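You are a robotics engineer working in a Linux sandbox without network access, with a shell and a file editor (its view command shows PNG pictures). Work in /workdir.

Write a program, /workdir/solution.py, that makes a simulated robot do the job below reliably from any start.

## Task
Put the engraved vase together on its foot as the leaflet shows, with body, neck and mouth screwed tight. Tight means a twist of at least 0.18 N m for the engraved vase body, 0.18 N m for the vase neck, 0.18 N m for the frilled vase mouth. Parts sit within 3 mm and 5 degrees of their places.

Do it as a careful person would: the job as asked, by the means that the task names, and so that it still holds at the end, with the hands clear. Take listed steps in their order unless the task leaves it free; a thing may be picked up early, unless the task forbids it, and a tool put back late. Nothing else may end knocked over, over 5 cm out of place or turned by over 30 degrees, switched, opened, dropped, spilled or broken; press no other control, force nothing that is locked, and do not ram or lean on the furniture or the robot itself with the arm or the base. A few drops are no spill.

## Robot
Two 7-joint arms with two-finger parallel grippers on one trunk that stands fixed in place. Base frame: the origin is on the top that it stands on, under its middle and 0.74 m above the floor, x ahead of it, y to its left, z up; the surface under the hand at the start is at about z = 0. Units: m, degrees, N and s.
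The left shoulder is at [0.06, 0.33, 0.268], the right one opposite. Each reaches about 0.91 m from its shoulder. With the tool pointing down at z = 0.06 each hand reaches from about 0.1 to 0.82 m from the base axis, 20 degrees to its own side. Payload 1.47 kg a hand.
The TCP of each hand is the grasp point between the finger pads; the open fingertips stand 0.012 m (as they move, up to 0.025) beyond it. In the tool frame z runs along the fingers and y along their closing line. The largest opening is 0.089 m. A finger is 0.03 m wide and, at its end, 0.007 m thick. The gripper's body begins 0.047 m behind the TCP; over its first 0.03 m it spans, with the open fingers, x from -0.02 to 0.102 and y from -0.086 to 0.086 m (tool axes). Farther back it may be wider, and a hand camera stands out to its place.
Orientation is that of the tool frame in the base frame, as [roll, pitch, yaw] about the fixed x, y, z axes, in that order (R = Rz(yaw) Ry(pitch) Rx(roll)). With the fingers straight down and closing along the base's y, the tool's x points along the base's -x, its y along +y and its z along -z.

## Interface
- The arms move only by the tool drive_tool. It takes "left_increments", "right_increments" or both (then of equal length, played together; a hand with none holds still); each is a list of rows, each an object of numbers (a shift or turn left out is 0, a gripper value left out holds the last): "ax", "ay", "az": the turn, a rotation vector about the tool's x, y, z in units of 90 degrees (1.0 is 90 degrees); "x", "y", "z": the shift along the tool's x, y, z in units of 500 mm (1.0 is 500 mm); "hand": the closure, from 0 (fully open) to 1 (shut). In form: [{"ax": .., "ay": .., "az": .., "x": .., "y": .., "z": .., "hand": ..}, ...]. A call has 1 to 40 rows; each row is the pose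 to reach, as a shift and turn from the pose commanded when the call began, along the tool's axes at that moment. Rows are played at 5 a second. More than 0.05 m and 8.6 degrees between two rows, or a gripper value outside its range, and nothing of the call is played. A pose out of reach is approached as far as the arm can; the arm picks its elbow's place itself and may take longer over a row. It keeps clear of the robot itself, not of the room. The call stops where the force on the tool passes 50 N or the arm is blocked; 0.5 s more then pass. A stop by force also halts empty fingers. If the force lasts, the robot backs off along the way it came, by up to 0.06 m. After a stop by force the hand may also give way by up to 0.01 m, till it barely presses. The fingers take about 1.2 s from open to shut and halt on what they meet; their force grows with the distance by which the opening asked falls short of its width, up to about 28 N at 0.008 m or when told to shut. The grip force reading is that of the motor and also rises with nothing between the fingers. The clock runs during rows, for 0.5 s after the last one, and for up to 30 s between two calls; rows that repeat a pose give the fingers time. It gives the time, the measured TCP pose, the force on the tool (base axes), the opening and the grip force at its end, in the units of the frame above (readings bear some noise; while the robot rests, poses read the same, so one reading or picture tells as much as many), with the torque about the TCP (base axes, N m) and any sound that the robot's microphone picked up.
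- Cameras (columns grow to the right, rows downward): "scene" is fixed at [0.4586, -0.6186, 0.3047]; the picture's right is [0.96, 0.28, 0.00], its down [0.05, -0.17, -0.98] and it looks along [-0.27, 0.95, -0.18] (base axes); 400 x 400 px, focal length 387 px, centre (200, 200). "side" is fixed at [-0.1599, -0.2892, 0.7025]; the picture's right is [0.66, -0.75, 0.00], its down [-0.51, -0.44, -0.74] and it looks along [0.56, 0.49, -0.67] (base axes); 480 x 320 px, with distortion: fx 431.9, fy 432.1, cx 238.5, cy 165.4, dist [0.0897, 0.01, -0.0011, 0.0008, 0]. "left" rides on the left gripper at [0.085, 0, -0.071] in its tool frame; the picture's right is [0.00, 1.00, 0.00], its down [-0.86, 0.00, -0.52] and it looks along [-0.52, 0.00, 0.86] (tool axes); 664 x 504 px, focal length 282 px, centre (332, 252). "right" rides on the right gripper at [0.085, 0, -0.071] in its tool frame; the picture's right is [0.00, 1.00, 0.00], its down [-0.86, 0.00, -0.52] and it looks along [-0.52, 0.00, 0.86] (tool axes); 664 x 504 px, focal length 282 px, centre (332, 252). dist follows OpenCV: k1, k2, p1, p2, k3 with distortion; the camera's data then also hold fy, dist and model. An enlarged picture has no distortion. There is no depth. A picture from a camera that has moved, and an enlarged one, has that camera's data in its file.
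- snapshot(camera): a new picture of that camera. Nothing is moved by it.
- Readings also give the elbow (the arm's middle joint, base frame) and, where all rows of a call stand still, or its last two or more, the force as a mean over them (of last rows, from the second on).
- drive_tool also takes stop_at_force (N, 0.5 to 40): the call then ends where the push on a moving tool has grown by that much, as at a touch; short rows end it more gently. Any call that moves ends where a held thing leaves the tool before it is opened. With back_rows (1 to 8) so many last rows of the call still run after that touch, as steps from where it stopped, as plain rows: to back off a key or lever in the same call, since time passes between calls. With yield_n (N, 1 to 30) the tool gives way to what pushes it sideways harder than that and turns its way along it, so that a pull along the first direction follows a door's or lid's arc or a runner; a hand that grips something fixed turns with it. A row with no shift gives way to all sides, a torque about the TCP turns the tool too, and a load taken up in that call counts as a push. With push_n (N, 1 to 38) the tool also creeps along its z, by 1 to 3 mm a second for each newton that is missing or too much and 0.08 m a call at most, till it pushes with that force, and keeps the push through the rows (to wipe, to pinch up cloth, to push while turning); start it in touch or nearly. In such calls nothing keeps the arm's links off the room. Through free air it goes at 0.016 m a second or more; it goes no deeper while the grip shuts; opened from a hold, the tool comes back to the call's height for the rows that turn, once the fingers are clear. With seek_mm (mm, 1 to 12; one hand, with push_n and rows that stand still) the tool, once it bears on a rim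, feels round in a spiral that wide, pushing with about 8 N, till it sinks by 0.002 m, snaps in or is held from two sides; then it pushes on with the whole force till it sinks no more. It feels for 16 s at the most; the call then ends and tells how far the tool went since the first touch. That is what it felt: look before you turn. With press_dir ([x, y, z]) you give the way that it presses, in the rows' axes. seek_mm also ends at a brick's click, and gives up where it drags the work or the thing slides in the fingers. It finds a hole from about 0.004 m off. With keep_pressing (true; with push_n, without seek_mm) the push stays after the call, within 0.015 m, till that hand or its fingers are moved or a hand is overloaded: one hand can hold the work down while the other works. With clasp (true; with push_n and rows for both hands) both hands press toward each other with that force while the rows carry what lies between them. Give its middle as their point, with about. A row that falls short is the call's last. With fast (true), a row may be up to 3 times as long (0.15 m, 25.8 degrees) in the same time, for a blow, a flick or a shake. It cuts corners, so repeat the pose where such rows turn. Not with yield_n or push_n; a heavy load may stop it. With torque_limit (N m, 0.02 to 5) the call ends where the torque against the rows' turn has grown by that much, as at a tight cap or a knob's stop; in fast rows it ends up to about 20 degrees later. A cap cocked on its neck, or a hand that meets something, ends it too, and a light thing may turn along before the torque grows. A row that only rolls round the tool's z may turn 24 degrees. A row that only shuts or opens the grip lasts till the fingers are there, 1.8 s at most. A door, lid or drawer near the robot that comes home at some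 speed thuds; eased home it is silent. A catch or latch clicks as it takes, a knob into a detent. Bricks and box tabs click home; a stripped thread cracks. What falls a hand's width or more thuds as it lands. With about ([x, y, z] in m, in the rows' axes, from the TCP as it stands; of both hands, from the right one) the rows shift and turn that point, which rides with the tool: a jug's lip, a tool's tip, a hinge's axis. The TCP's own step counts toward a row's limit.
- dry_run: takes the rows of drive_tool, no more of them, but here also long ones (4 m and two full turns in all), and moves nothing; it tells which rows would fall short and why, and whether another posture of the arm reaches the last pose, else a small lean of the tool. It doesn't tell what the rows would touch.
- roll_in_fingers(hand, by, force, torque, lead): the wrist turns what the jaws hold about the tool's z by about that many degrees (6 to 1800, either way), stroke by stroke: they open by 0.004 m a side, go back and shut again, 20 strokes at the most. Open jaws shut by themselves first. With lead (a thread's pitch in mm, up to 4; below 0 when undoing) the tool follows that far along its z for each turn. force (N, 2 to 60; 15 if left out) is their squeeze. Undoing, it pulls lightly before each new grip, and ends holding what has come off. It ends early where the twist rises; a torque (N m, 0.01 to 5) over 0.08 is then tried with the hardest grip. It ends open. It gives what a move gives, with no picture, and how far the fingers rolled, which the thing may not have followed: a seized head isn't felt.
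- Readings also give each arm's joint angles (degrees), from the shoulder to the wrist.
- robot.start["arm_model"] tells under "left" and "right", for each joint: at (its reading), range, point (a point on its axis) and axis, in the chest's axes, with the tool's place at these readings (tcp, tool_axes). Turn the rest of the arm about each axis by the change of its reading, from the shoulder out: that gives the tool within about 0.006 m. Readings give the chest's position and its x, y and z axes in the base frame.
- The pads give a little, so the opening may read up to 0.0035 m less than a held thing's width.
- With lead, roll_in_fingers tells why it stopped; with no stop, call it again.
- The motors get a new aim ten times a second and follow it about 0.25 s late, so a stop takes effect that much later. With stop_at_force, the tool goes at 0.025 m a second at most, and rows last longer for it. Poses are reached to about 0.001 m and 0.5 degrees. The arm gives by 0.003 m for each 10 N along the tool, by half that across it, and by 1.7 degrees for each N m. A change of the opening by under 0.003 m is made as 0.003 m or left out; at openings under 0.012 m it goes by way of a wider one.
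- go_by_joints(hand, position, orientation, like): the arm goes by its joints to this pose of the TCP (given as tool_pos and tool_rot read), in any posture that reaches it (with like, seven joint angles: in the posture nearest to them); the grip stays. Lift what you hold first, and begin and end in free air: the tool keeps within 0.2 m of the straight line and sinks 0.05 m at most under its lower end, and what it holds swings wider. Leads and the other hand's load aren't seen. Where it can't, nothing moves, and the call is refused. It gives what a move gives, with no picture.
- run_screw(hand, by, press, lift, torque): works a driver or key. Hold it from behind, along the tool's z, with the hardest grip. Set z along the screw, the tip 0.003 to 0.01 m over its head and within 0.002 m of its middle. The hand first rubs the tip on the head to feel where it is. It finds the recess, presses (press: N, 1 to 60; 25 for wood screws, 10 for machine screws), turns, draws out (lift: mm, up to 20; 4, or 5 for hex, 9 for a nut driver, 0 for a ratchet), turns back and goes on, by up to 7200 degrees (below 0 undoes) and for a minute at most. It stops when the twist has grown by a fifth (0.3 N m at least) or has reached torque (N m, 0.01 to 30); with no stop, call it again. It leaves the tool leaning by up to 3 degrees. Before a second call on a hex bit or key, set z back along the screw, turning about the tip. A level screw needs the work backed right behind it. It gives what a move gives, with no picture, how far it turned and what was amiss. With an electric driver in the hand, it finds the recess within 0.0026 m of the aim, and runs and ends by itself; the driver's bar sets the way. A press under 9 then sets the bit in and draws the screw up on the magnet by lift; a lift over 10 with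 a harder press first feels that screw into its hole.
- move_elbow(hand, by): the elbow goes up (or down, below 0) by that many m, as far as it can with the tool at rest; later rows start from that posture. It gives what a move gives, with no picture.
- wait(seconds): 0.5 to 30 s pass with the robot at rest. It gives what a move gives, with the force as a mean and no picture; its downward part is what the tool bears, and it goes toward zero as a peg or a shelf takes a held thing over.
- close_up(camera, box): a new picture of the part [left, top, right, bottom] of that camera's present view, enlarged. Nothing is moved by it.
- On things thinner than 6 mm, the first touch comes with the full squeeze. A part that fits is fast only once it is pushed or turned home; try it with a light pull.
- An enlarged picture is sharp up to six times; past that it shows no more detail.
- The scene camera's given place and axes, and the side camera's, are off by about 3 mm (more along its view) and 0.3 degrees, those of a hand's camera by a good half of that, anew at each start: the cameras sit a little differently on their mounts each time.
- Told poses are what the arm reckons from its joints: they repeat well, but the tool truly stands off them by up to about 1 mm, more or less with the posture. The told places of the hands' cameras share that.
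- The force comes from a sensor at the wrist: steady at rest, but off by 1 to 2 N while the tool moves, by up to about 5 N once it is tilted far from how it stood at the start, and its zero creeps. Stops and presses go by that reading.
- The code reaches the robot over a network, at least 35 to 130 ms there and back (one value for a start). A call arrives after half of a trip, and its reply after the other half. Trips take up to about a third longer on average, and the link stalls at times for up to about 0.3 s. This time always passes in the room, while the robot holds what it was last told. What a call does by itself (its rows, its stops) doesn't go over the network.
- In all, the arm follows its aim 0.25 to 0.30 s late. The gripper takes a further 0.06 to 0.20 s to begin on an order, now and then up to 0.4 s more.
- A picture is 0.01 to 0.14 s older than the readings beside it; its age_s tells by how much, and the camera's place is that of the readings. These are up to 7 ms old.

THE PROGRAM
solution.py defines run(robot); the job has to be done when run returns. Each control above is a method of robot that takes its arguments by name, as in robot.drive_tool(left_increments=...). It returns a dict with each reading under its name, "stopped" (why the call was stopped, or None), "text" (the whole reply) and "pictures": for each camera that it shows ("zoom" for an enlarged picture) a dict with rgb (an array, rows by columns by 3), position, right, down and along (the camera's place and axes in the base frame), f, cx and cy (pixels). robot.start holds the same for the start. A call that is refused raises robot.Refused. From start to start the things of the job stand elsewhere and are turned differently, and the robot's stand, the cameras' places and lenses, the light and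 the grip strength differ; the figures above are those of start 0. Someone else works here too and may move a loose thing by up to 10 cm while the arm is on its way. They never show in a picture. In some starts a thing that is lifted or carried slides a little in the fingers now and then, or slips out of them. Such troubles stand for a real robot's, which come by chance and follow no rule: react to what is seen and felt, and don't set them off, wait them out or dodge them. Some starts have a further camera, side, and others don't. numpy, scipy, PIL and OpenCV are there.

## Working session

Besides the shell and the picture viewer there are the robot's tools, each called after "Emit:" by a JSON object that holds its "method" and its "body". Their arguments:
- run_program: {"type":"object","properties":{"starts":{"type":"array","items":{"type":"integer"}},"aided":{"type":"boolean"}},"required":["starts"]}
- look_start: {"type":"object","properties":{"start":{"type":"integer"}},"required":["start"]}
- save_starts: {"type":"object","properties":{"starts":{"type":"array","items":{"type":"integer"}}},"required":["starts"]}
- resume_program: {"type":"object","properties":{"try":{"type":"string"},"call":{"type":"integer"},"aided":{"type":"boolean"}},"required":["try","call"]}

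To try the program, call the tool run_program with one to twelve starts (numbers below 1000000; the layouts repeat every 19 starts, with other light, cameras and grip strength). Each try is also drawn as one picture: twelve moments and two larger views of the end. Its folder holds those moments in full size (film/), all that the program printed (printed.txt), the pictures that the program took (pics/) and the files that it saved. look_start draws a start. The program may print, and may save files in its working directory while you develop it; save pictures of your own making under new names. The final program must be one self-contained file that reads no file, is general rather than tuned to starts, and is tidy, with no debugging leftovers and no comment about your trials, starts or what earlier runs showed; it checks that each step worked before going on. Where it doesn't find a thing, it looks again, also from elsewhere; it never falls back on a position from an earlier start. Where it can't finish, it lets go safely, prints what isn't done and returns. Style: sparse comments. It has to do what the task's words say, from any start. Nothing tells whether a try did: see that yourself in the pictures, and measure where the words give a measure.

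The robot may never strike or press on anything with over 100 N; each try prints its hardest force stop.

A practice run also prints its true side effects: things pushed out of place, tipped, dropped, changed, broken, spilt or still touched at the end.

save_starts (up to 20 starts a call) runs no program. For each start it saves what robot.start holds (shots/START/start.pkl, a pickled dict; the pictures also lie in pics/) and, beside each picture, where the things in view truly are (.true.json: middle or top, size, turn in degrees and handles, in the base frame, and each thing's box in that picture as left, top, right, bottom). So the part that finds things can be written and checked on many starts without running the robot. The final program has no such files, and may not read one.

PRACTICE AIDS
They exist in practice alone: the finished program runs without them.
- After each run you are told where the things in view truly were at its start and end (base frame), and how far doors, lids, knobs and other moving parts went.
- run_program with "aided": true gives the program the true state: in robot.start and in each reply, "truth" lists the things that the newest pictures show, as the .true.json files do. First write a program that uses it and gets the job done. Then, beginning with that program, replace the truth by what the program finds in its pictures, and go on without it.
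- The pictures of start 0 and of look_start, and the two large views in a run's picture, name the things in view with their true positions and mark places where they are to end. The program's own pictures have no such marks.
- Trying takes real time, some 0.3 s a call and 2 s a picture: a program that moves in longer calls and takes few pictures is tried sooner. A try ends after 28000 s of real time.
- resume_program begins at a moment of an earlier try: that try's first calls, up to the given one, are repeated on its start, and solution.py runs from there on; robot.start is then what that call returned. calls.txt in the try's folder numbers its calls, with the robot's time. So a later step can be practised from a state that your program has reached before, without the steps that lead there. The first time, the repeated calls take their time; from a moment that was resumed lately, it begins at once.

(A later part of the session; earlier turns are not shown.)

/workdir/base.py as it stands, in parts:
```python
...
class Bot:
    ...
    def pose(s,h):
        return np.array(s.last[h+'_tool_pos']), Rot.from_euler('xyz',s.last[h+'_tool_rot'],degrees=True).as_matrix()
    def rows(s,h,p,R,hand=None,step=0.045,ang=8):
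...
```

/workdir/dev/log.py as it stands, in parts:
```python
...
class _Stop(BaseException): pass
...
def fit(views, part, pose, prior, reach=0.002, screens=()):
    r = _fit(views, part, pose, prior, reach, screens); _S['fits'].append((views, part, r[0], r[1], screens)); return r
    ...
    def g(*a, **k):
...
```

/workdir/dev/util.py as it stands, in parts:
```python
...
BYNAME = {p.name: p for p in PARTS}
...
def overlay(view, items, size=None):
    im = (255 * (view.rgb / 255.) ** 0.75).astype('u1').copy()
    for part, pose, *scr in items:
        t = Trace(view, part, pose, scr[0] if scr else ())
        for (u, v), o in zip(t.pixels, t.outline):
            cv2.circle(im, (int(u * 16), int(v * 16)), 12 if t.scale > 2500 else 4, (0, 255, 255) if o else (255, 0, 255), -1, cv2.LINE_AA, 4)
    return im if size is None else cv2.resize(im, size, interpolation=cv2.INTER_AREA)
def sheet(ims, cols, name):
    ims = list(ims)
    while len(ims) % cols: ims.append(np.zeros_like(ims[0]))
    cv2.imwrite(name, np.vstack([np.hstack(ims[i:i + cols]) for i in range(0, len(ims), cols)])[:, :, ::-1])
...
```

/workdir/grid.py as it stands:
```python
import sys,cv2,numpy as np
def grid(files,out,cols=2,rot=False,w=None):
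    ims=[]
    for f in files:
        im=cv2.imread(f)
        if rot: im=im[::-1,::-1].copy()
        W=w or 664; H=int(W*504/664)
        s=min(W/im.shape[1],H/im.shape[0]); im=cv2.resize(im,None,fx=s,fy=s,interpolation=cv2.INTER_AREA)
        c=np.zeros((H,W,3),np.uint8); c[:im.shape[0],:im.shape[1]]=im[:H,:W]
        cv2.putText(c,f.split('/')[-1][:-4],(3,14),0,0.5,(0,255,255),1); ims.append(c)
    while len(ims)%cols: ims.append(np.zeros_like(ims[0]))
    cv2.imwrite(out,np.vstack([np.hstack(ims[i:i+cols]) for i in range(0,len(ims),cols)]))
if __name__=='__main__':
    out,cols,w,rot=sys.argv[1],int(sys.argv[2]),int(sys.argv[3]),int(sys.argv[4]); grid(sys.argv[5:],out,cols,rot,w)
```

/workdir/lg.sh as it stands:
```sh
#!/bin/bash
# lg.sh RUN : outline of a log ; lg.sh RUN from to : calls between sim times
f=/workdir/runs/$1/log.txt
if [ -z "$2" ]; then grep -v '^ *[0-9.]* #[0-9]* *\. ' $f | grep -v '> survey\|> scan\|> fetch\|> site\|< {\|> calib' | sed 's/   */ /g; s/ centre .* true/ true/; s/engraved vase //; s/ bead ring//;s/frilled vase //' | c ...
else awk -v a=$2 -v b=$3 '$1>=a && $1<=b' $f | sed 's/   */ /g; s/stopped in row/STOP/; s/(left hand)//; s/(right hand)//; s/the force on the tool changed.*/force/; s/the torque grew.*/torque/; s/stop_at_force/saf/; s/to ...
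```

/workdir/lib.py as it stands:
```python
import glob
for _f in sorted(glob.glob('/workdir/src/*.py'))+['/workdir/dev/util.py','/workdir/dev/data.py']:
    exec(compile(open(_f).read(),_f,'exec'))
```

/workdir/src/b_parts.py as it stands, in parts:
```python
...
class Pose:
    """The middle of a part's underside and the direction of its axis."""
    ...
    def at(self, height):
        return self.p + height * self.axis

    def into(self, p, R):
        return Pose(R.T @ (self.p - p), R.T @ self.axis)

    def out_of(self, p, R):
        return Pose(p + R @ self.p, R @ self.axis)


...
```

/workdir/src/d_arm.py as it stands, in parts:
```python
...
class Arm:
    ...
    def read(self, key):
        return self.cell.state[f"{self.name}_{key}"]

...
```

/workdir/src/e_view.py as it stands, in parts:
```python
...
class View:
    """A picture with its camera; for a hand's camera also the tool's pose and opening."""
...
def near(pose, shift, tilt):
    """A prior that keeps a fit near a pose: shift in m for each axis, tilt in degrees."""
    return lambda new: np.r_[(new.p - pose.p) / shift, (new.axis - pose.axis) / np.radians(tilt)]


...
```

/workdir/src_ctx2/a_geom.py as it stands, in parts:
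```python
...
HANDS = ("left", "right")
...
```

View /workdir/runs/020_start4/film.png

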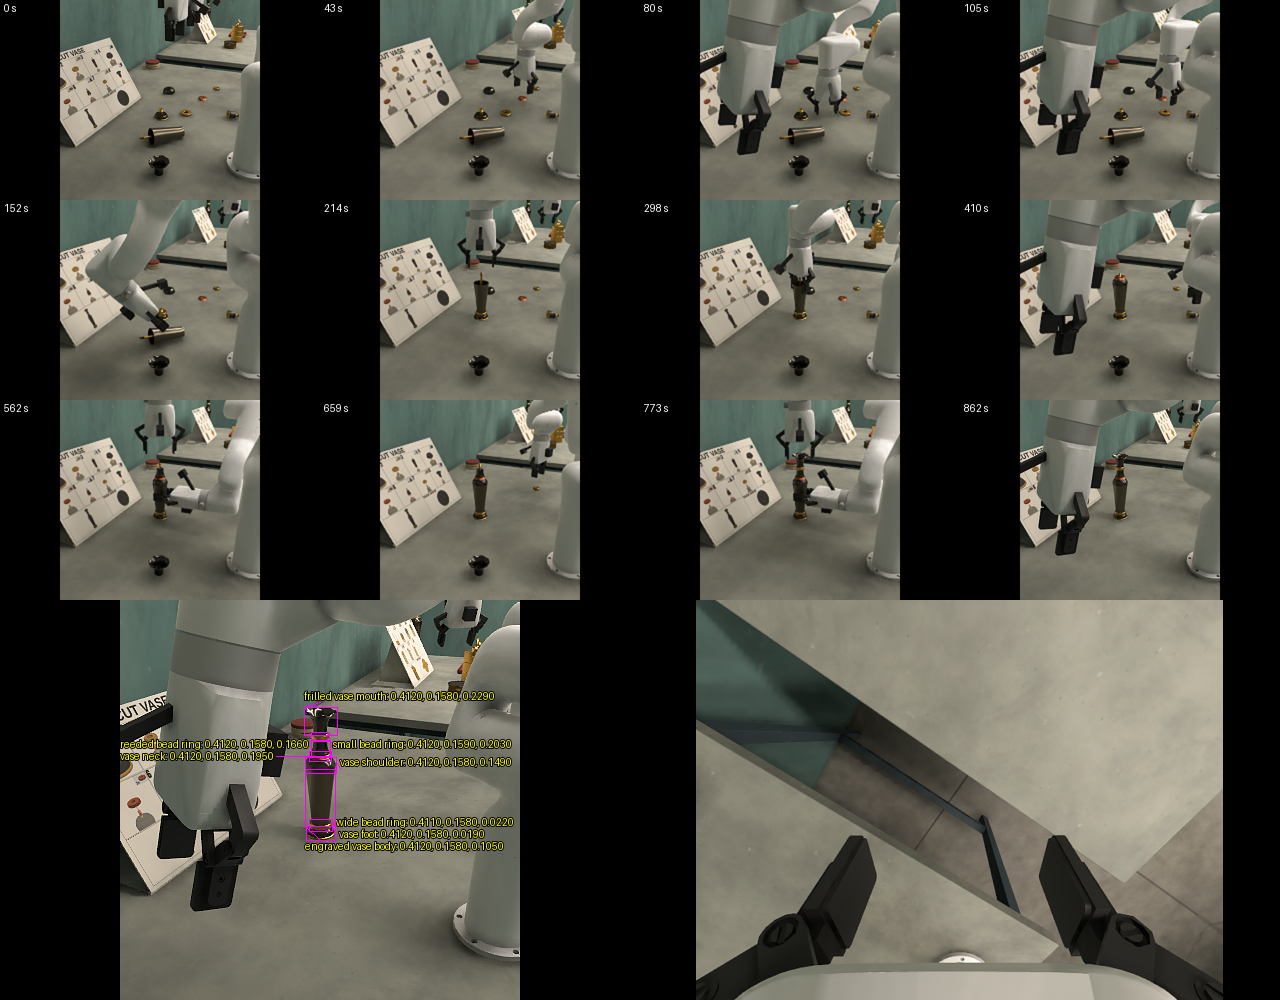

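```bash
cd /workdir && cp -r src src_020; ./lg.sh 020_start0 | cut -c1-190 | head -130
```

```text
 0.0 #0 > look_round vase foot
 37.8 #17 [1] look_at reeded ([278.6 194.3 2.5] [-0. 0.003 1. ]) [0.88] true ([0.276, 0.194, 0.005], 73.0, 0) 
 51.6 #32 < [-0.4 -0.6 2.6] [-0.05 -0.04 -0.02]
 64.1 #39 [2] look_at reeded ([275.4 193.2 0.8] [ 0.001 -0.001 1. ]) [0.87] true ([0.276, 0.194, 0.005], 73.0, 0) 
 80.3 #54 < [-1.1 -1. 0.2] [ 0.01 0.04 -0.01]
 80.3 #54 > put_on wide
 80.3 #54 > shift wide 
 80.3 #54 > pick right wide 
 89.7 #58 [3] look_at wide ([121.5 246.5 0. ] [-0.001 0.001 1. ]) [0.81] true ([0.121, 0.248, 0.006], 90.0, 0) 
 97.8 #64 [4] look_in_hand wide ([137. 232.6 45.7] [-0. 0.003 1. ]) [0.88, 0.88, 0.88] true ([0.137, 0.234, 0.051], 90.0, 0) in hand ([13.5 -1.1 26.7] [-0.497 -0. -0.868]
 97.8 #64 > put_down right 
 100.1 #66 [5] look_in_hand wide ([180.5 120.2 59.8] [-0.003 0.019 1. ]) [0.91, 0.91, 0.91] true ([0.18, 0.122, 0.066], 157.0, 1) in hand ([13.8 -1. 26.9] [-0.495 -0.018 
 110.8 #72 > pick right wide 
 113.3 #75 [6] look_at wide ([149.9 102.4 0.2] [-0.001 0.001 1. ]) [0.8] true ([0.15, 0.104, 0.006], 156.0, 0) 
 114.4 #77 [7] look_at wide ([150.1 102.5 0.2] [-0.001 0. 1. ]) [0.81] true ([0.15, 0.104, 0.006], 156.0, 0) 
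 122.0 #83 [8] look_in_hand wide ([151.4 102.5 60.7] [-0. 0.002 1. ]) [0.87, 0.87, 0.87] true ([0.151, 0.104, 0.066], 156.0, 0) in hand ([ 2.2 -1.1 24.3] [-0.007 -0.001 -
 124.0 #84 CALL go_by_joints raised the wide slipped out of the fingers
 124.0 #84 !! put_on Trouble('the wide slipped out of the fingers') 
 124.0 #84 > recover wide the wide bead ring slipped out of the fingers
 135.2 #94 > put_on wide
 135.2 #94 > pick right wide 
 150.9 #101 [9] look_at wide ([185.5 68.3 0.1] [-0.001 0. 1. ]) [0.78] true ([0.185, 0.07, 0.006], 135.0, 0) 
 159.3 #106 CALL drive_tool raised the wide slipped out of the fingers
 159.3 #106 !! pick Trouble('the wide slipped out of the fingers') 
 159.3 #106 > recover wide the wide bead ring slipped out of the fingers
 171.7 #116 > put_on wide
 171.7 #116 > pick right wide 
 187.0 #123 [10] look_at wide ([186. 65.8 -0.1] [-0.001 0.001 1. ]) [0.79] true ([0.186, 0.067, 0.006], 149.0, 0) 
 195.3 #129 [11] look_in_hand wide ([186. 66.1 61. ] [-0. 0.003 1. ]) [0.89, 0.9, 0.89] true ([0.186, 0.068, 0.066], 149.0, 0) in hand ([ 1.4 -1.1 24.7] [ 0.004 -0. -1. ]
 197.3 #130 CALL go_by_joints raised the wide slipped out of the fingers
 197.3 #130 !! put_on Trouble('the wide slipped out of the fingers') 
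 197.3 #130 > recover wide the wide bead ring slipped out of the fingers
 207.2 #142 > put_on wide
 207.2 #142 > pick right wide 
 222.3 #149 [12] look_at wide ([200. 49.8 0. ] [-0. 0. 1.]) [0.8] true ([0.2, 0.052, 0.006], 161.0, 0) 
 230.7 #155 [13] look_in_hand wide ([200.4 49. 60.2] [-0.003 0.009 1. ]) [0.87, 0.87, 0.87] true ([0.201, 0.05, 0.066], 161.0, 0) in hand ([ 1. -1.1 25.1] [ 0.007 -0.007 
 233.9 #156 > lower_on_stud right
 237.9 #160 [14] look_down vase foot ([256.2 -68.2 0.4] [0.002 0.002 1. ]) [0.65, 0.65, 0.65] true ([0.256, -0.067, 0.019], 98.0, 0) 
 237.9 #161 [15] look_in_hand wide ([256. -68.9 88.5] [-0.004 -0.007 1. ]) [0.82, 0.82, 0.82] true ([0.256, -0.067, 0.094], -71.0, 1) in hand ([ 0.9 -1.1 25.2] [ 0.004 -0
 254.5 #171 [16] look_down wide ([255.8 -68.1 16.3] [0.004 0.001 1. ]) [0.67, 0.67, 0.67] true ([0.256, -0.066, 0.022], -71.0, 0) 
 254.5 #171 > put_on body
 254.5 #171 > shift body 
 254.5 #171 > pick right body 
 262.5 #175 [17] look_at body ([480.3 252.5 16.7] [-0.818 -0.568 0.089]) [0.71] true ([0.416, 0.21, 0.025], 34.0, 85) 
 263.7 #177 [18] look_at body ([480.5 252.6 16.8] [-0.818 -0.567 0.092]) [0.71] true ([0.416, 0.21, 0.025], 34.0, 85) 
 272.4 #183 [19] look_in_hand body ([463. 238.6 70. ] [-0.817 -0.568 0.102]) [0.86, 0.88, 0.88] true ([0.399, 0.196, 0.078], 12.0, 85) in hand ([35.4 -0.8 38.5] [-0.775 -
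 272.4 #183 > put_down right 
 278.3 #186 [20] look_in_hand body ([213.7 104.2 47.4] [-0.008 -0.006 1. ]) [0.69, 0.49, 0.77] true ([0.213, 0.105, 0.125], 0.0, 1) in hand ([30.6 -1. 38.6] [-0.776 -0.00
 288.9 #192 > pick right body 
 293.2 #196 [21] look_at body ([163.5 102.8 -1.4] [-0.006 -0.003 1. ]) [0.44] true ([0.163, 0.105, 0.078], 0.0, 0) 
 294.4 #198 [22] look_at body ([163.3 102.7 -0.5] [-0. 0.006 1. ]) [0.44] true ([0.163, 0.105, 0.078], 0.0, 0) 
 302.2 #202 CALL drive_tool raised the body slipped out of the fingers
 302.2 #202 !! pick Trouble('the body slipped out of the fingers') 
 302.2 #202 > recover body the engraved vase body slipped out of the fingers
 315.5 #213 > put_on body
 315.5 #213 > pick right body 
 330.9 #221 [23] look_at body ([161.7 102.8 -0.6] [-0.001 0.005 1. ]) [0.45] true ([0.162, 0.105, 0.078], 3.0, 0) 
 339.0 #226 CALL drive_tool raised the body slipped out of the fingers
 339.0 #226 !! pick Trouble('the body slipped out of the fingers') 
 339.0 #226 > recover body the engraved vase body slipped out of the fingers
 352.9 #238 > put_on body
 352.9 #238 > pick right body 
 368.3 #246 [24] look_at body ([160.1 102.8 -0.6] [-0.001 0.005 1. ]) [0.48] true ([0.16, 0.105, 0.078], 2.0, 0) 
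 370.4 #248 [25] look_at body ([159.8 102.6 -0.6] [-0.001 0.004 1. ]) [0.45] true ([0.16, 0.105, 0.078], 2.0, 0) 
 378.4 #254 [26] look_in_hand body ([160.4 102.1 59. ] [-0.005 -0.003 1. ]) [0.38, 0.4, 0.62] true ([0.16, 0.104, 0.138], 2.0, 0) in hand ([ 1. -0.9 119.6] [-0.006 -0.002
 382.3 #255 > lower_on_stud right
 385.9 #259 [27] look_down vase ([256.1 -68.1 1.4] [-0.012 0.006 1. ]) [0.61, 0.61, 0.61] true ([0.256, -0.067, 0.019], 98.0, 0) 
 385.9 #260 [28] look_in_hand body ([253.2 -63.7 84.9] [ 0.009 -0.047 0.999]) [0.46, 0.49, 0.34] true ([0.254, -0.066, 0.159], 95.0, 3) in hand ([ 2.9 4. 119.6] [-0.01 -0
 398.2 #269 [29] look_down vase ([255.4 -69.1 2.2] [-0.006 -0.019 1. ]) [0.56, 0.55, 0.55] true ([0.255, -0.068, 0.019], 97.0, 0) 
 398.2 #270 [30] look_in_hand body ([255.1 -67.9 84.3] [0.009 0.005 1. ]) [0.48, 0.51, 0.51] true ([0.256, -0.066, 0.159], 98.0, 0) in hand ([ 3.1 4.3 119.7] [-0.012 -0.0
 410.6 #279 [31] look_down vase ([254.8 -66.6 0.5] [-0.007 0.024 1. ]) [0.53, 0.53, 0.53] true ([0.255, -0.065, 0.019], 98.0, 0) 
 410.6 #280 [32] look_in_hand body ([254. -70.4 84. ] [ 0.01 -0.002 1. ]) [0.49, 0.51, 0.52] true ([0.255, -0.069, 0.159], 98.0, 0) in hand ([ 3.7 4.7 119.8] [-0.017 -0.0
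 441.4 #291 [33] look_down vase ([269.5 -69.7 0.1] [0.012 0.003 1. ]) [0.11, 0.13, 0.11] true ([0.255, -0.067, 0.069], 114.0, 1) 
 441.4 #291 !! lower_on_stud VaseGone('the vase is not where it was') 
 441.4 #291 > recover body the vase is not where it was
 441.4 #291 > lay_aside right
 441.4 #291 > put_down right 
 445.3 #293 [34] look_in_hand body ([ 410.5 -165.8 67.8] [-0.004 0.005 1. ]) [0.45, 0.46, 0.46] true ([0.411, -0.164, 0.143], 22.0, 1) in hand ([ 2.3 4.9 120. ] [-0.006 -
 449.3 #296 !! put_down Trouble('something is in the way where the body is to stand') 
 533.7 #362 > put_on body
 545.5 #368 [35] look_down body ([ 406.5 -167.9 30.8] [0.001 0.002 1. ]) [0.29, 0.31, 0.54] true ([0.407, -0.166, 0.109], 22.0, 0) 
 545.5 #368 > tighten body
 553.0 #374 [36] look_down body ([ 406.6 -168. 31. ] [0.001 0.002 1. ]) [0.34, 0.28, 0.51] true ([0.407, -0.166, 0.109], 22.0, 0) 
 553.0 #374 > screw_home right body ([ 406.6 -168. 31. ] [0.001 0.002 1. ])
 576.6 #394 > draw_tight right 4.166666666666667e-06 0.0
 664.9 #480 > draw_tight right 4.166666666666667e-06 -0.01
 753.6 #566 > draw_tight right 4.166666666666667e-06 0.0
 841.8 #652 > draw_tight right 4.166666666666667e-06 -0.01
 930.1 #738 > draw_tight right 4.166666666666667e-06 -0.01
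 948.8 #757 < screw_home 0.34
 954.2 #763 [37] look_down body ([ 408.8 -165.1 26.3] [0. 0.002 1. ]) [0.52, 0.52, 0.52] true ([0.409, -0.163, 0.105], -25.0, 0) 
 954.2 #763 > put_on vase shoulder
 954.2 #763 > pick left vase shoulder 
 963.8 #768 [38] look_at vase shoulder ([296.3 339.5 -0.1] [-0.001 0.001 1. ]) [0.69] true ([0.296, 0.34, 0.013], 130.0, 0) 
 971.5 #774 [39] look_in_hand vase shoulder ([296. 339.6 60. ] [-0.011 0. 1. ]) [0.76, 0.78, 0.78] true ([0.295, 0.34, 0.072], 130.0, 0) in hand ([-1.9 0.2 27.8] [-0.009 
 975.8 #776 > lower_on_stud left
 980.0 #780 [40] look_down vase ([ 409. -164. 1.2] [ 0.001 -0.001 1. ]) [0.48, 0.47, 0.48] true ([0.409, -0.163, 0.019], -17.0, 0) 
 980.0 #781 [41] look_in_hand vase shoulder ([ 409.3 -166.1 232.9] [-0. -0.018 1. ]) [0.73, 0.73, 0.73] true ([0.409, -0.165, 0.244], -150.0, 1) in hand ([-1.8 0.2 27.7] 
 1001.1 #791 [42] look_down vase shoulder ([ 409.4 -164.1 138.7] [-0.004 0.001 1. ]) [0.68, 0.68, 0.68] true ([0.409, -0.163, 0.149], -148.0, 0) 
 1001.1 #791 > put_on reeded
 1001.1 #791 > pick right reeded 
 1015.5 #799 [43] look_at reeded ([276.4 193.1 0. ] [0. 0.001 1. ]) [0.85] true ([0.276, 0.194, 0.005], 73.0, 0) 
 1023.8 #805 [44] look_in_hand reeded ([277.1 192.6 59.7] [0.003 0.008 1. ]) [0.81, 0.82, 0.82] true ([0.277, 0.194, 0.065], 72.0, 0) in hand ([ 1.1 -1.1 25.8] [-0.003 -0
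 1027.1 #806 > lower_on_stud right
 1031.3 #810 [45] look_down vase ([ 409.1 -165.3 -0.7] [-0.001 0.004 1. ]) [0.46, 0.46, 0.46] true ([0.409, -0.163, 0.019], -17.0, 0) 
 1031.3 #811 [46] look_in_hand reeded ([ 408.4 -164.9 232.8] [-0.003 -0.004 1. ]) [0.84, 0.84, 0.84] true ([0.408, -0.163, 0.238], 171.0, 0) in hand ([ 1. -1.1 25.9] [-0.
 1050.2 #821 [47] look_down reeded ([ 409.4 -164.5 162. ] [-0.001 -0.001 1. ]) [0.65, 0.65, 0.65] true ([0.41, -0.163, 0.166], 171.0, 0) 
 1050.2 #821 > put_on vase neck
 1050.2 #821 > shift vase neck 
 1050.2 #821 > pick left vase neck 
 1063.3 #827 [48] look_at vase neck ([427. 100.7 18.2] [ 0.878 -0.449 -0.167]) [0.79] true ([0.448, 0.091, 0.013], -27.0, 100) 
 1070.8 #833 [49] look_in_hand vase neck ([427.3 100.9 78. ] [ 0.874 -0.457 -0.167]) [0.86, 0.92, 0.92] true ([0.448, 0.091, 0.073], -26.0, 100) in hand ([-15.7 0.2 13.1]
 1070.8 #833 > put_down left 
 1074.0 #835 [50] look_in_hand vase neck ([447.3 109.3 87.7] [-0.492 -0.853 -0.172]) [0.92, 0.92, 0.92] true ([0.435, 0.089, 0.083], -117.0, 100) in hand ([-15.4 0.2 12.8
 1084.5 #841 > shift vase neck 
 1084.5 #841 > pick left vase neck 
 1090.4 #844 [51] look_at vase neck ([450.6 108.6 18.4] [-0.522 -0.836 -0.167]) [0.84] true ([0.437, 0.089, 0.013], -76.0, 100) 
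 1091.5 #846 [52] look_at vase neck ([450.8 108.7 18.6] [-0.522 -0.836 -0.168]) [0.82] true ([0.437, 0.089, 0.013], -76.0, 100) 
 1099.2 #852 [53] look_in_hand vase neck ([440.3 90. 66.2] [-0.52 -0.841 -0.151]) [0.7, 0.85, 0.85] true ([0.427, 0.07, 0.061], -68.0, 99) in hand ([-15.7 0.3 33.7] [ 0.8
 1099.2 #852 > put_down left 
 1104.2 #855 [54] look_in_hand vase neck ([465.4 141.1 37.2] [ 0.004 -0. 1. ]) [0.91, 0.91, 0.91] true ([0.465, 0.142, 0.061], 49.0, 1) in hand ([-15.6 0.3 33.7] [ 0.852 
 1114.5 #861 > pick left vase neck 
 1119.0 #865 [55] look_at vase neck ([436.4 89.3 1.1] [-0.002 -0.002 1. ]) [0.87] true ([0.435, 0.09, 0.025], 49.0, 0) 
 1127.0 #871 [56] look_in_hand vase neck ([437.1 89.5 60.8] [-0.001 -0.004 1. ]) [0.72, 0.93, 0.93] true ([0.437, 0.09, 0.085], 48.0, 0) in hand ([-0.7 0.2 37.3] [ 0.006 
 1129.5 #872 > lower_on_stud left
 1133.5 #876 [57] look_down vase ([ 408.9 -164. -0.2] [-0.001 0.002 1. ]) [0.43, 0.42, 0.42] true ([0.409, -0.163, 0.019], -17.0, 0) 
 1133.5 #877 [58] look_in_hand vase neck ([ 410.2 -164.3 229.7] [0.002 0.01 1. ]) [0.41, 0.56, 0.91] true ([0.41, -0.164, 0.253], -155.0, 0) in hand ([-0.7 0.2 42. ] [ 0.
 1155.7 #888 [59] look_down vase neck ([ 409.9 -163.7 175.7] [0. 0.001 1. ]) [0.77, 0.78, 0.77] true ([0.41, -0.163, 0.198], -54.0, 0) 
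 1155.7 #888 > tighten vase neck
 1172.6 #898 [60] look_down vase neck ([ 409.9 -164.3 174. ] [-0.002 0.001 1. ]) [0.8, 0.8, 0.8] true ([0.41, -0.163, 0.198], -54.0, 0) 
```

```bash
cd /workdir && python3 grid.py /tmp/g2.png 3 560 0 runs/020_start0/n026.jpg runs/020_start0/n028.jpg runs/020_start0/n030.jpg; W=200 ./lg.sh 020_start0 378 398 | cut -c1-210; ls runs/020_start0/pics | head -5; cat dev/util.py | head -40; cat dev/data.py
```

```text
 378.4 #253 . r n2 d=[ 0. 0. -40.] az=0.0 -> [160. 102.9 178.5] [179.9,0.1,80.2] j7=-3 F=[0.3,0.2,-2.8] T=[-0.02,0.04,-0.01] w=57.2 g=27.6 
 378.4 #254 [26] look_in_hand engraved vase body ([160.4 102.1 59. ] [-0.005 -0.003 1. ]) [0.38,0.4,0.62] centre [160. 101.9 137. ] true ([0.16,0.104,0.138],2.0,0) in hand ([ 1. -0.9 119.6] [-0.006 -0
 382.3 #255 . r go_by -> [256. -67.7 206.4] [-179.9,0.0,173.3] j7=-120 F=[0.2,-0.1,-2.8] T=[0.01,0.03,-0.01] w=57.2 g=28.3 
 382.3 #255 > lower_on_stud right
 383.9 #256 . r n5 d=[0. 0. 0.] az=99.8 -> [255.9 -67.8 205.6] [-179.9,0.1,73.6] j7=-28 F=[0.1,0.0,-3.0] T=[0.01,0.03,0.0] w=57.2 g=28.2 
 385.9 #258 . r n6 d=[0. 0. 0.] az=-101.9 -> [255.5 -67.7 205.7] [-179.9,0.0,175.2] j7=-122 F=[0.3,0.1,-2.8] T=[-0.01,0.03,0.0] w=57.2 g=28.1 
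 385.9 #259 [27] look_down vase ([256.1 -68.1 1.4] [-0.012 0.006 1. ]) [0.61,0.61,0.61] centre [255.8 -68. 20.4] true ([0.256,-0.067,0.019],98.0,0) 
 385.9 #260 [28] look_in_hand engraved vase body ([253.2 -63.7 84.9] [ 0.009 -0.047 0.999]) [0.46,0.49,0.34] centre [253.8 -67.4 162.8] true ([0.254,-0.066,0.159],95.0,3) in hand ([ 2.9 4. 119.6] [-0.
 389.1 #261 . r n2 d=[-1.8 1.4 34. ] az=0.0 -> [258.1 -66.7 171.8] [-177.6,0.7,175.2] j7=-120 F=[0.4,0.2,-2.6] T=[-0.02,0.06,-0.01] w=57.2 g=28.1 
 390.0 #262 . r n1 d=[ 0.8 0.5 10.1] az=-0.0 -> [256.6 -67.3 162.1] [-177.2,0.5,175.1] j7=-120 F=[0.0,0.2,-3.0] T=[-0.03,0.01,0.0] w=57.2 g=28.1 
 392.4 #263 . r n15 d=[-0.6 1.5 14.8] az=0.0 {'saf': 4} -> [257.4 -66.9 156. ] [-177.2,0.5,175.1] j7=-120 F=[0.3,0.2,-3.6] T=[-0.04,0.01,0.0] w=57.2 g=28.2 STOP 9 : force
 393.4 #264 . r n9 d=[0.1 0.8 8.7] az=0.0 {'saf': 4} -> [257.4 -66.7 156. ] [-177.2,0.5,175.1] j7=-120 F=[0.7,-0.8,-3.5] T=[-0.06,0.03,-0.01] w=57.2 g=28.0 STOP 2 : force
 394.4 #265 . r n2 d=[ -0.4 -2.4 -49.6] az=0.0 -> [256.7 -66.6 206.9] [-177.2,0.5,175.2] j7=-120 F=[0.4,-0.2,-3.3] T=[0.03,0.06,-0.01] w=57.2 g=28.2 
 396.3 #266 . r n6 d=[0. 0. 0.] az=100.1 -> [257.1 -66.4 206.1] [179.3,2.5,75.3] j7=-27 F=[0.3,0.2,-2.8] T=[-0.02,0.04,0.0] w=57.2 g=27.5 
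000_left.json
000_left.png
000_right.json
000_right.png
000_scene.json


import pickle
np.set_printoptions(precision=4, suppress=True, linewidth=160)
BYNAME = {p.name: p for p in PARTS}
def true_pose(t):
    part = BYNAME[t['name']]
    tl = np.radians(t['tilt'])
    axis = np.cos(tl) * UP + np.sin(tl) * heading(t['yaw']) * (-1 if part is BODY else 1)
    return Pose(np.array(t['centre']) - axis * part.height / 2, axis)
def load_truth(cell, truth):
    for t in truth:
        if t['name'] in BYNAME:
            cell.room.poses[BYNAME[t['name']]] = true_pose(t)
        elif t['name'] == 'leaflet':
            back = heading(t['yaw'] + 90)
            cell.room.leaflet = (np.array(t['centre']) * [1, 1, 0] - 0.0965 * back, back, 0.21)
def proj(pic, P):
    d = np.asarray(P) - pic['position']; z = d @ pic['along']
    return np.stack([pic['cx'] + pic['f'] * (d @ pic['right']) / z, pic['cy'] + pic['f'] * (d @ pic['down']) / z], -1)
def dzoom(cell, cam, pic, P, size):
    H, W = pic['rgb'].shape[:2]
    u, v = proj(pic, P); half = max(H / 12, size * pic['f'] / ((P - pic['position']) @ pic['along'])); hw = half * W / H
    u = np.clip(u, hw, W - hw); v = np.clip(v, half, H - half)
    return cell.call('close_up', camera=cam, box=[int(u - hw), int(v - half), int(u + hw), int(v + half)])['pictures']['zoom']
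def overlay(view, items, size=None):
    im = (255 * (view.rgb / 255.) ** 0.75).astype('u1').copy()
    for part, pose, *scr in items:
        t = Trace(view, part, pose, scr[0] if scr else ())
        for (u, v), o in zip(t.pixels, t.outline):
            cv2.circle(im, (int(u * 16), int(v * 16)), 12 if t.scale > 2500 else 4, (0, 255, 255) if o else (255, 0, 255), -1, cv2.LINE_AA, 4)
    return im if size is None else cv2.resize(im, size, interpolation=cv2.INTER_AREA)
def sheet(ims, cols, name):
    ims = list(ims)
    while len(ims) % cols: ims.append(np.zeros_like(ims[0]))
    cv2.imwrite(name, np.vstack([np.hstack(ims[i:i + cols]) for i in range(0, len(ims), cols)])[:, :, ::-1])
def label(im, text):
    cv2.putText(im, text, (2, 12), 0, 0.42, (255, 255, 0), 1); return im
import json, glob
def truth_of(n):
    T = {}
    for f in glob.glob(f'/workdir/shots/{n % 19}/pics/*.true.json'):
        for t in json.load(open(f))['things']: T[t['name']] = t
    return T
def survey_data(n):
    d = pickle.load(open(f'/workdir/runs/{"008" if n < 10 else "009"}_start{n}/survey.pkl', 'rb'))
    return [(View(*v), fr, [(h, View(*z)) for h, z in zs]) for v, fr, zs in d]
```

View /tmp/g2.png

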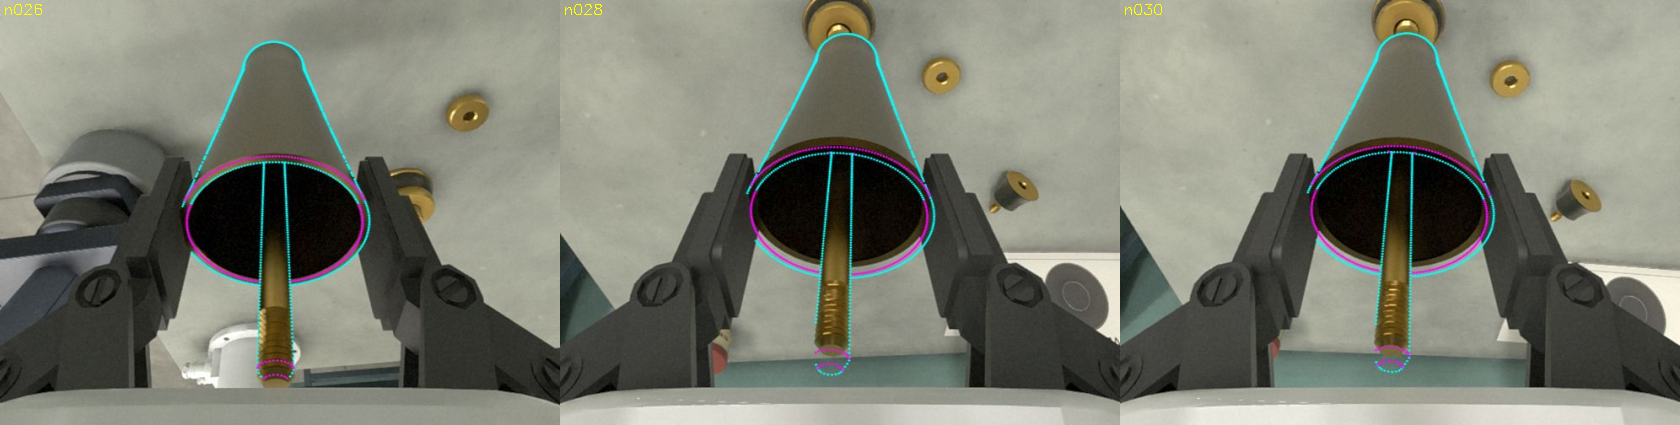

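```bash
cd /workdir && ls runs/020_start0/pics | sed -n 1,200p | tr '\n' ' ' | cut -c1-1500; echo; cat runs/020_start0/pics/$(ls runs/020_start0/pics | grep zoom.json | head -1); grep -n "close_up" runs/020_start0/calls.txt | sed -n 40,60p | cut -c1-150
```

```text
000_left.json 000_left.png 000_right.json 000_right.png 000_scene.json 000_scene.png 000_side.json 000_side.png 005_left.json 005_left.png 006_zoom.json 006_zoom.png 007_zoom.json 007_zoom.png 008_zoom.json 008_zoom.png 010_zoom.json 010_zoom.png 011_zoom.json 011_zoom.png 012_zoom.json 012_zoom.png 014_zoom.json 014_zoom.png 015_zoom.json 015_zoom.png 016_zoom.json 016_zoom.png 018_zoom.json 018_zoom.png 022_zoom.json 022_zoom.png 025_zoom.json 025_zoom.png 028_zoom.json 028_zoom.png 030_zoom.json 030_zoom.png 033_zoom.json 033_zoom.png 036_zoom.json 036_zoom.png 038_zoom.json 038_zoom.png 048_zoom.json 048_zoom.png 052_zoom.json 052_zoom.png 054_zoom.json 054_zoom.png 056_zoom.json 056_zoom.png 060_zoom.json 060_zoom.png 062_zoom.json 062_zoom.png 064_zoom.json 064_zoom.png 071_zoom.json 071_zoom.png 078_zoom.json 078_zoom.png 081_zoom.json 081_zoom.png 092_zoom.json 092_zoom.png 094_zoom.json 094_zoom.png 101_zoom.json 101_zoom.png 1035_zoom.json 1035_zoom.png 1037_zoom.json 1037_zoom.png 1045_zoom.json 1045_zoom.png 1051_zoom.json 1051_zoom.png 1056_zoom.json 1056_zoom.png 1058_zoom.json 1058_zoom.png 1059_zoom.json 1059_zoom.png 1067_zoom.json 1067_zoom.png 1069_zoom.json 1069_zoom.png 1074_zoom.json 1074_zoom.png 1080_zoom.json 1080_zoom.png 1085_zoom.json 1085_zoom.png 1087_zoom.json 1087_zoom.png 1088_zoom.json 1088_zoom.png 1095_zoom.json 1095_zoom.png 1097_zoom.json 1097_zoom.png 1098_zoom.json 1098_zoom.png 109_left.json 109_left.png 1108_zoom.json 1108_zoom.png 11

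{"position": [0.4146, 0.1006, 0.5228], "right": [-0.0008, -1.0, 0.0031], "down": [-0.9218, 0.0019, 0.3878], "along": [-0.3878, -0.0025, -0.9218], "f": 1684.9, "cx": -29.9, "cy": -106.9, "age_s": 0.051}129:129 195.4 s close_up
137:137 207.5 s close_up
138:138 207.8 s close_up
139:139 208.2 s close_up
140:140 208.6 s close_up
141:141 208.9 s close_up
142:142 209.2 s close_up
149:149 222.4 s close_up
155:155 230.8 s close_up
158:158 236.1 s close_up
160:160 238.0 s close_up
161:161 238.8 s close_up
169:169 252.7 s close_up
171:171 254.6 s close_up
175:175 262.6 s close_up
177:177 263.8 s close_up
183:183 272.5 s close_up
186:186 278.4 s close_up
196:196 293.3 s close_up
198:198 294.5 s close_up
211:211 315.8 s close_up
```

```bash
cd /workdir && cat > dev/replay.py <<'E'
# rebuild the look_in_hand cases of a run from its log and pics
import sys,re,ast; sys.path.insert(0,'/workdir')
from lib import *
from PIL import Image
def pic(f):
    d=json.load(open(f[:-4]+'.json')); d['rgb']=np.array(Image.open(f).convert('RGB')); return {k:(np.array(v) if isinstance(v,list) else v) for k,v in d.items()}
def vec(s): return np.array([float(x) for x in s.replace(',',' ').split()])
def cases(run):
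    d=f'/workdir/runs/{run}/'; L=open(d+'log.txt').read().split('\n')
    zooms=sorted(glob.glob(d+'pics/*_zoom.png'),key=lambda f:int(f.split('/')[-1].split('_')[0]))
    calls=[int(l.split()[0]) for l in open(d+'calls.txt') if 'close_up' in l]
    assert len(calls)==len(zooms),(len(calls),len(zooms)); Z=dict(zip(calls,zooms))
    axes={}; mounts={}; out=[]; last=None; prev={}
    st=pickle.load(open('/workdir/shots/0/start.pkl','rb'))
    for h in HANDS:
        R=Rotation.from_euler('xyz',st[h+'_tool_rot'],degrees=True).as_matrix(); v=View(st['pictures'][h])
        axes[h[0]]=(R.T@(v.eye-np.array(st[h+'_tool_pos'])),R.T@v.R)
    cal=None
    for l in L:
        m=re.search(r' \. ([lr]) .* w=([\d.]+) g=',l)
        if m: last=m.group(1); width=float(m.group(2))/1000
        m=re.search(r'> calibrate (\w)',l)
        if m: cal=m.group(1)
        m=re.search(r'< \[([^\]]*)\] \[([^\]]*)\]$',l)
        if m and cal not in mounts: mounts[cal]=np.r_[vec(m.group(1))/1000,np.radians(vec(m.group(2)))]
        m=re.search(r'#(\d+) +\[(\d+)\] look_in_hand (.*?) \(\[.*true (.*) in hand \(\[([^\]]*)\] \[([^\]]*)\]',l)
        if m:
            part=BYNAME[m.group(3)]; v=View(pic(Z[int(m.group(1))]),None,width,mounts[last])
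            R=v.told[1]@axes[last][1].T; v.tool=(v.told[0]-R@axes[last][0],R)
            ih=Pose(vec(m.group(5))/1000,vec(m.group(6)))
            out.append(dict(n=int(m.group(2)),part=part,view=v,in_hand=ih,before=prev.get(part,ih),truth=ast.literal_eval(m.group(4)) if m.group(4).strip() else None)); prev[part]=ih
        m=re.search(r'> pick \w+ (.*?) *$',l)
        if m: prev={}
    return out
E
cat > /tmp/r1.py <<'E'
import sys; sys.path.insert(0,'/workdir/dev')
from replay import *
import time
for c in cases('020_start0'):
    if c['n'] not in (26,28,30,34,56,58): continue
    v=c['view']; part=c['part']; g=c['before'].out_of(*v.tool); print(c['n'],part.name,c['truth'])
    for dz in (-3,-1.5,0,1.5,3,4.5,6,7.5,9):
        t0=time.time()
        s=Pose(g.p-dz/1000*g.axis,g.axis)
        p,sc=fit([v],part,s,near(s,0.003,5),0.003)
        ih=p.into(*v.tool)
        print('  ',dz,round(sc,2),(p.at(part.height/2)*1000).round(1),(ih.p*1000).round(1),ih.axis.round(3),round(time.time()-t0,2))
E
python3 /tmp/r1.py
```

```text
26 engraved vase body ([0.16, 0.104, 0.138], 2.0, 0)
   -3 0.52 [160.2 102.9 140.9] [  2.   -0.9 115.6] [-0.005 -0.003 -1.   ] 0.19
   -1.5 0.56 [160.1 102.5 138.8] [  1.3  -0.9 117.8] [-0.    -0.003 -1.   ] 0.18
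   0 0.62 [160.  101.8 137. ] [  1.   -0.9 119.6] [-0.006 -0.002 -1.   ] 0.17
   1.5 0.55 [160.  101.7 136. ] [  0.4  -0.9 120.6] [ 0.    -0.002 -1.   ] 0.16
   3 0.52 [159.9 101.3 134.4] [  0.1  -0.9 122.2] [-0.001 -0.002 -1.   ] 0.16
   4.5 0.5 [159.9 101.2 133. ] [ -0.4  -0.9 123.6] [ 0.004 -0.003 -1.   ] 0.17
   6 0.46 [159.8 100.6 131.2] [ -0.2  -0.9 125.4] [-0.006 -0.002 -1.   ] 0.16
   7.5 0.43 [159.8 100.1 129.1] [ -0.8  -0.9 127.5] [-0.006 -0.002 -1.   ] 0.16
   9 0.41 [159.7  99.6 127. ] [ -1.2  -0.9 129.6] [-0.007 -0.002 -1.   ] 0.16
28 engraved vase body ([0.254, -0.066, 0.159], 95.0, 3)
   -3 0.45 [252.8 -67.5 167.4] [  3.7   4.1 116.3] [-0.012 -0.049 -0.999] 0.17
   -1.5 0.46 [253.2 -67.5 165.8] [  3.3   4.1 117.9] [-0.012 -0.049 -0.999] 0.17
   0 0.48 [253.6 -67.5 164. ] [  2.9   4.2 119.8] [-0.013 -0.048 -0.999] 0.18
   1.5 0.5 [254.2 -67.4 161.6] [  2.3   4.2 122.1] [-0.013 -0.048 -0.999] 0.17
   3 0.53 [254.7 -67.4 159.5] [  1.6   4.3 124.3] [-0.009 -0.048 -0.999] 0.17
   4.5 0.54 [254.7 -67.3 159. ] [  1.4   4.4 124.7] [-0.007 -0.048 -0.999] 0.16
   6 0.62 [255.2 -67.4 157.7] [  1.3   4.4 126.1] [-0.012 -0.048 -0.999] 0.17
   7.5 0.52 [255.2 -67.3 156.8] [  0.8   4.5 127. ] [-0.006 -0.048 -0.999] 0.18
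   9 0.5 [255.9 -67.3 155.1] [  0.8   4.5 128.7] [-0.014 -0.048 -0.999] 0.17
30 engraved vase body ([0.256, -0.066, 0.159], 98.0, 0)
   -3 0.46 [254.7 -67.4 167.4] [  3.7   4.2 116.5] [-0.012 -0.05  -0.999] 0.18
   -1.5 0.47 [255.3 -67.5 165. ] [  3.3   4.3 118.9] [-0.015 -0.05  -0.999] 0.18
   0 0.5 [255.7 -67.5 163. ] [  2.8   4.3 120.9] [-0.014 -0.049 -0.999] 0.18
   1.5 0.52 [256.  -67.5 162. ] [  2.6   4.4 121.9] [-0.015 -0.049 -0.999] 0.17
   3 0.55 [256.3 -67.6 159.9] [  1.9   4.4 124. ] [-0.008 -0.049 -0.999] 0.17
   4.5 0.55 [256.5 -67.6 159.2] [  1.7   4.4 124.7] [-0.01  -0.049 -0.999] 0.16
   6 0.54 [257.1 -67.6 157. ] [  1.1   4.5 126.9] [-0.009 -0.048 -0.999] 0.17
   7.5 0.51 [257.7 -67.7 155.3] [  0.9   4.6 128.6] [-0.014 -0.049 -0.999] 0.16
   9 0.47 [256.8 -67.6 155.6] [  0.5   4.5 128.3] [ 0.003 -0.048 -0.999] 0.17
34 engraved vase body ([0.411, -0.164, 0.143], 22.0, 1)
   -3 0.44 [ 410.  -164.3  150.1] [  2.9   4.7 117.1] [-0.006 -0.053 -0.999] 0.18
   -1.5 0.44 [ 410.1 -164.9  147.7] [  2.4   4.8 119.6] [-0.007 -0.054 -0.999] 0.18
   0 0.46 [ 410.2 -165.2  146.4] [  2.1   4.9 120.9] [-0.007 -0.054 -0.999] 0.17
   1.5 0.48 [ 410.2 -165.9  143.7] [  1.4   5.  123.5] [-0.006 -0.054 -0.999] 0.17
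   3 0.55 [ 410.4 -166.5  141.8] [  1.1   5.1 125.5] [-0.011 -0.055 -0.998] 0.16
   4.5 0.55 [ 410.4 -166.5  141.8] [  1.1   5.1 125.5] [-0.011 -0.054 -0.998] 0.16
   6 0.48 [ 410.4 -166.6  140.7] [  0.6   5.1 126.6] [-0.004 -0.054 -0.999] 0.16
   7.5 0.45 [ 410.5 -167.2  138.9] [  0.6   5.2 128.4] [-0.013 -0.054 -0.998] 0.16
   9 0.42 [ 410.4 -167.   138.1] [ -0.4   5.2 129.2] [ 0.003 -0.054 -0.999] 0.16
56 vase neck ([0.437, 0.09, 0.085], 48.0, 0)
   -3 0.93 [437.1  89.5  85.3] [-0.8  0.2 37.3] [ 0.006  0.004 -1.   ] 0.05
   -1.5 0.93 [437.1  89.5  85.3] [-0.8  0.2 37.3] [ 0.006  0.004 -1.   ] 0.05
   0 0.93 [437.1  89.5  85.3] [-0.8  0.2 37.3] [ 0.006  0.004 -1.   ] 0.05
   1.5 0.93 [437.1  89.5  85.3] [-0.8  0.2 37.3] [ 0.006  0.004 -1.   ] 0.05
   3 0.72 [437.2  88.6  85.6] [-1.   0.2 37. ] [ 0.049  0.004 -0.999] 0.05
   4.5 0.51 [437.1  90.2  82.4] [-3.1 -0.1 40.1] [ 0.071  0.009 -0.997] 0.05
   6 0.42 [437.3  89.1  81.7] [-4.1 -0.  40.6] [ 0.154  0.008 -0.988] 0.05
   7.5 0.29 [437.4  88.2  78.9] [-0.6 -0.  43.7] [ 0.052  0.007 -0.999] 0.05
   9 0.28 [437.6  87.2  77.7] [ 2.6 -0.  44.9] [-0.037  0.008 -0.999] 0.05
58 vase neck ([0.41, -0.164, 0.253], -155.0, 0)
   -3 0.36 [ 410.3 -165.   256.6] [ 3.1  1.1 39.1] [-0.184 -0.023 -0.983] 0.05
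   -1.5 0.4 [ 410.3 -163.5  258.2] [ 3.   0.2 37.8] [-0.117  0.001 -0.993] 0.05
   0 0.56 [ 409.9 -166.1  253.4] [ 0.   0.2 42.6] [-0.106  0.002 -0.994] 0.05
   1.5 0.66 [ 410.  -165.4  253.6] [-0.4  0.2 42.5] [-0.059  0.001 -0.998] 0.06
   3 0.91 [ 410.2 -164.1  254.1] [-0.7  0.2 42. ] [ 0.008  0.001 -1.   ] 0.05
   4.5 0.91 [ 410.2 -164.1  254.1] [-0.8  0.2 42. ] [ 0.008  0.001 -1.   ] 0.05
   6 0.91 [ 410.2 -164.1  254.1] [-0.8  0.2 42. ] [ 0.008  0.001 -1.   ] 0.05
   7.5 0.91 [ 410.2 -164.2  254.1] [-0.8  0.2 42.1] [ 0.008  0.001 -1.   ] 0.05
   9 0.55 [ 410.  -165.5  250.6] [-3.2  0.3 45.5] [ 0.051 -0.002 -0.999] 0.05
```

```bash
cd /workdir && cat > /tmp/r2.py <<'E'
import sys; sys.path.insert(0,'/workdir/dev')
from replay import *
C={c['n']:c for c in cases('020_start0')}
ims=[]
for n,dz in ((26,0),(28,6)):
    c=C[n]; v=c['view']; part=c['part']; g=c['before'].out_of(*v.tool)
    s=Pose(g.p-dz/1000*g.axis,g.axis)
    p,sc=fit([v],part,s,near(s,0.003,5),0.003)
    raw=(255*(v.rgb/255.)**0.5).astype('u1')
    for im in (raw,overlay(v,[(part,p)])):
        ims.append(cv2.resize(im[20:480,190:480],None,fx=1.6,fy=1.6,interpolation=cv2.INTER_CUBIC))
sheet(ims,4,'/tmp/g3.png')
E
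python3 /tmp/r2.py
```

```text
(no output)
```

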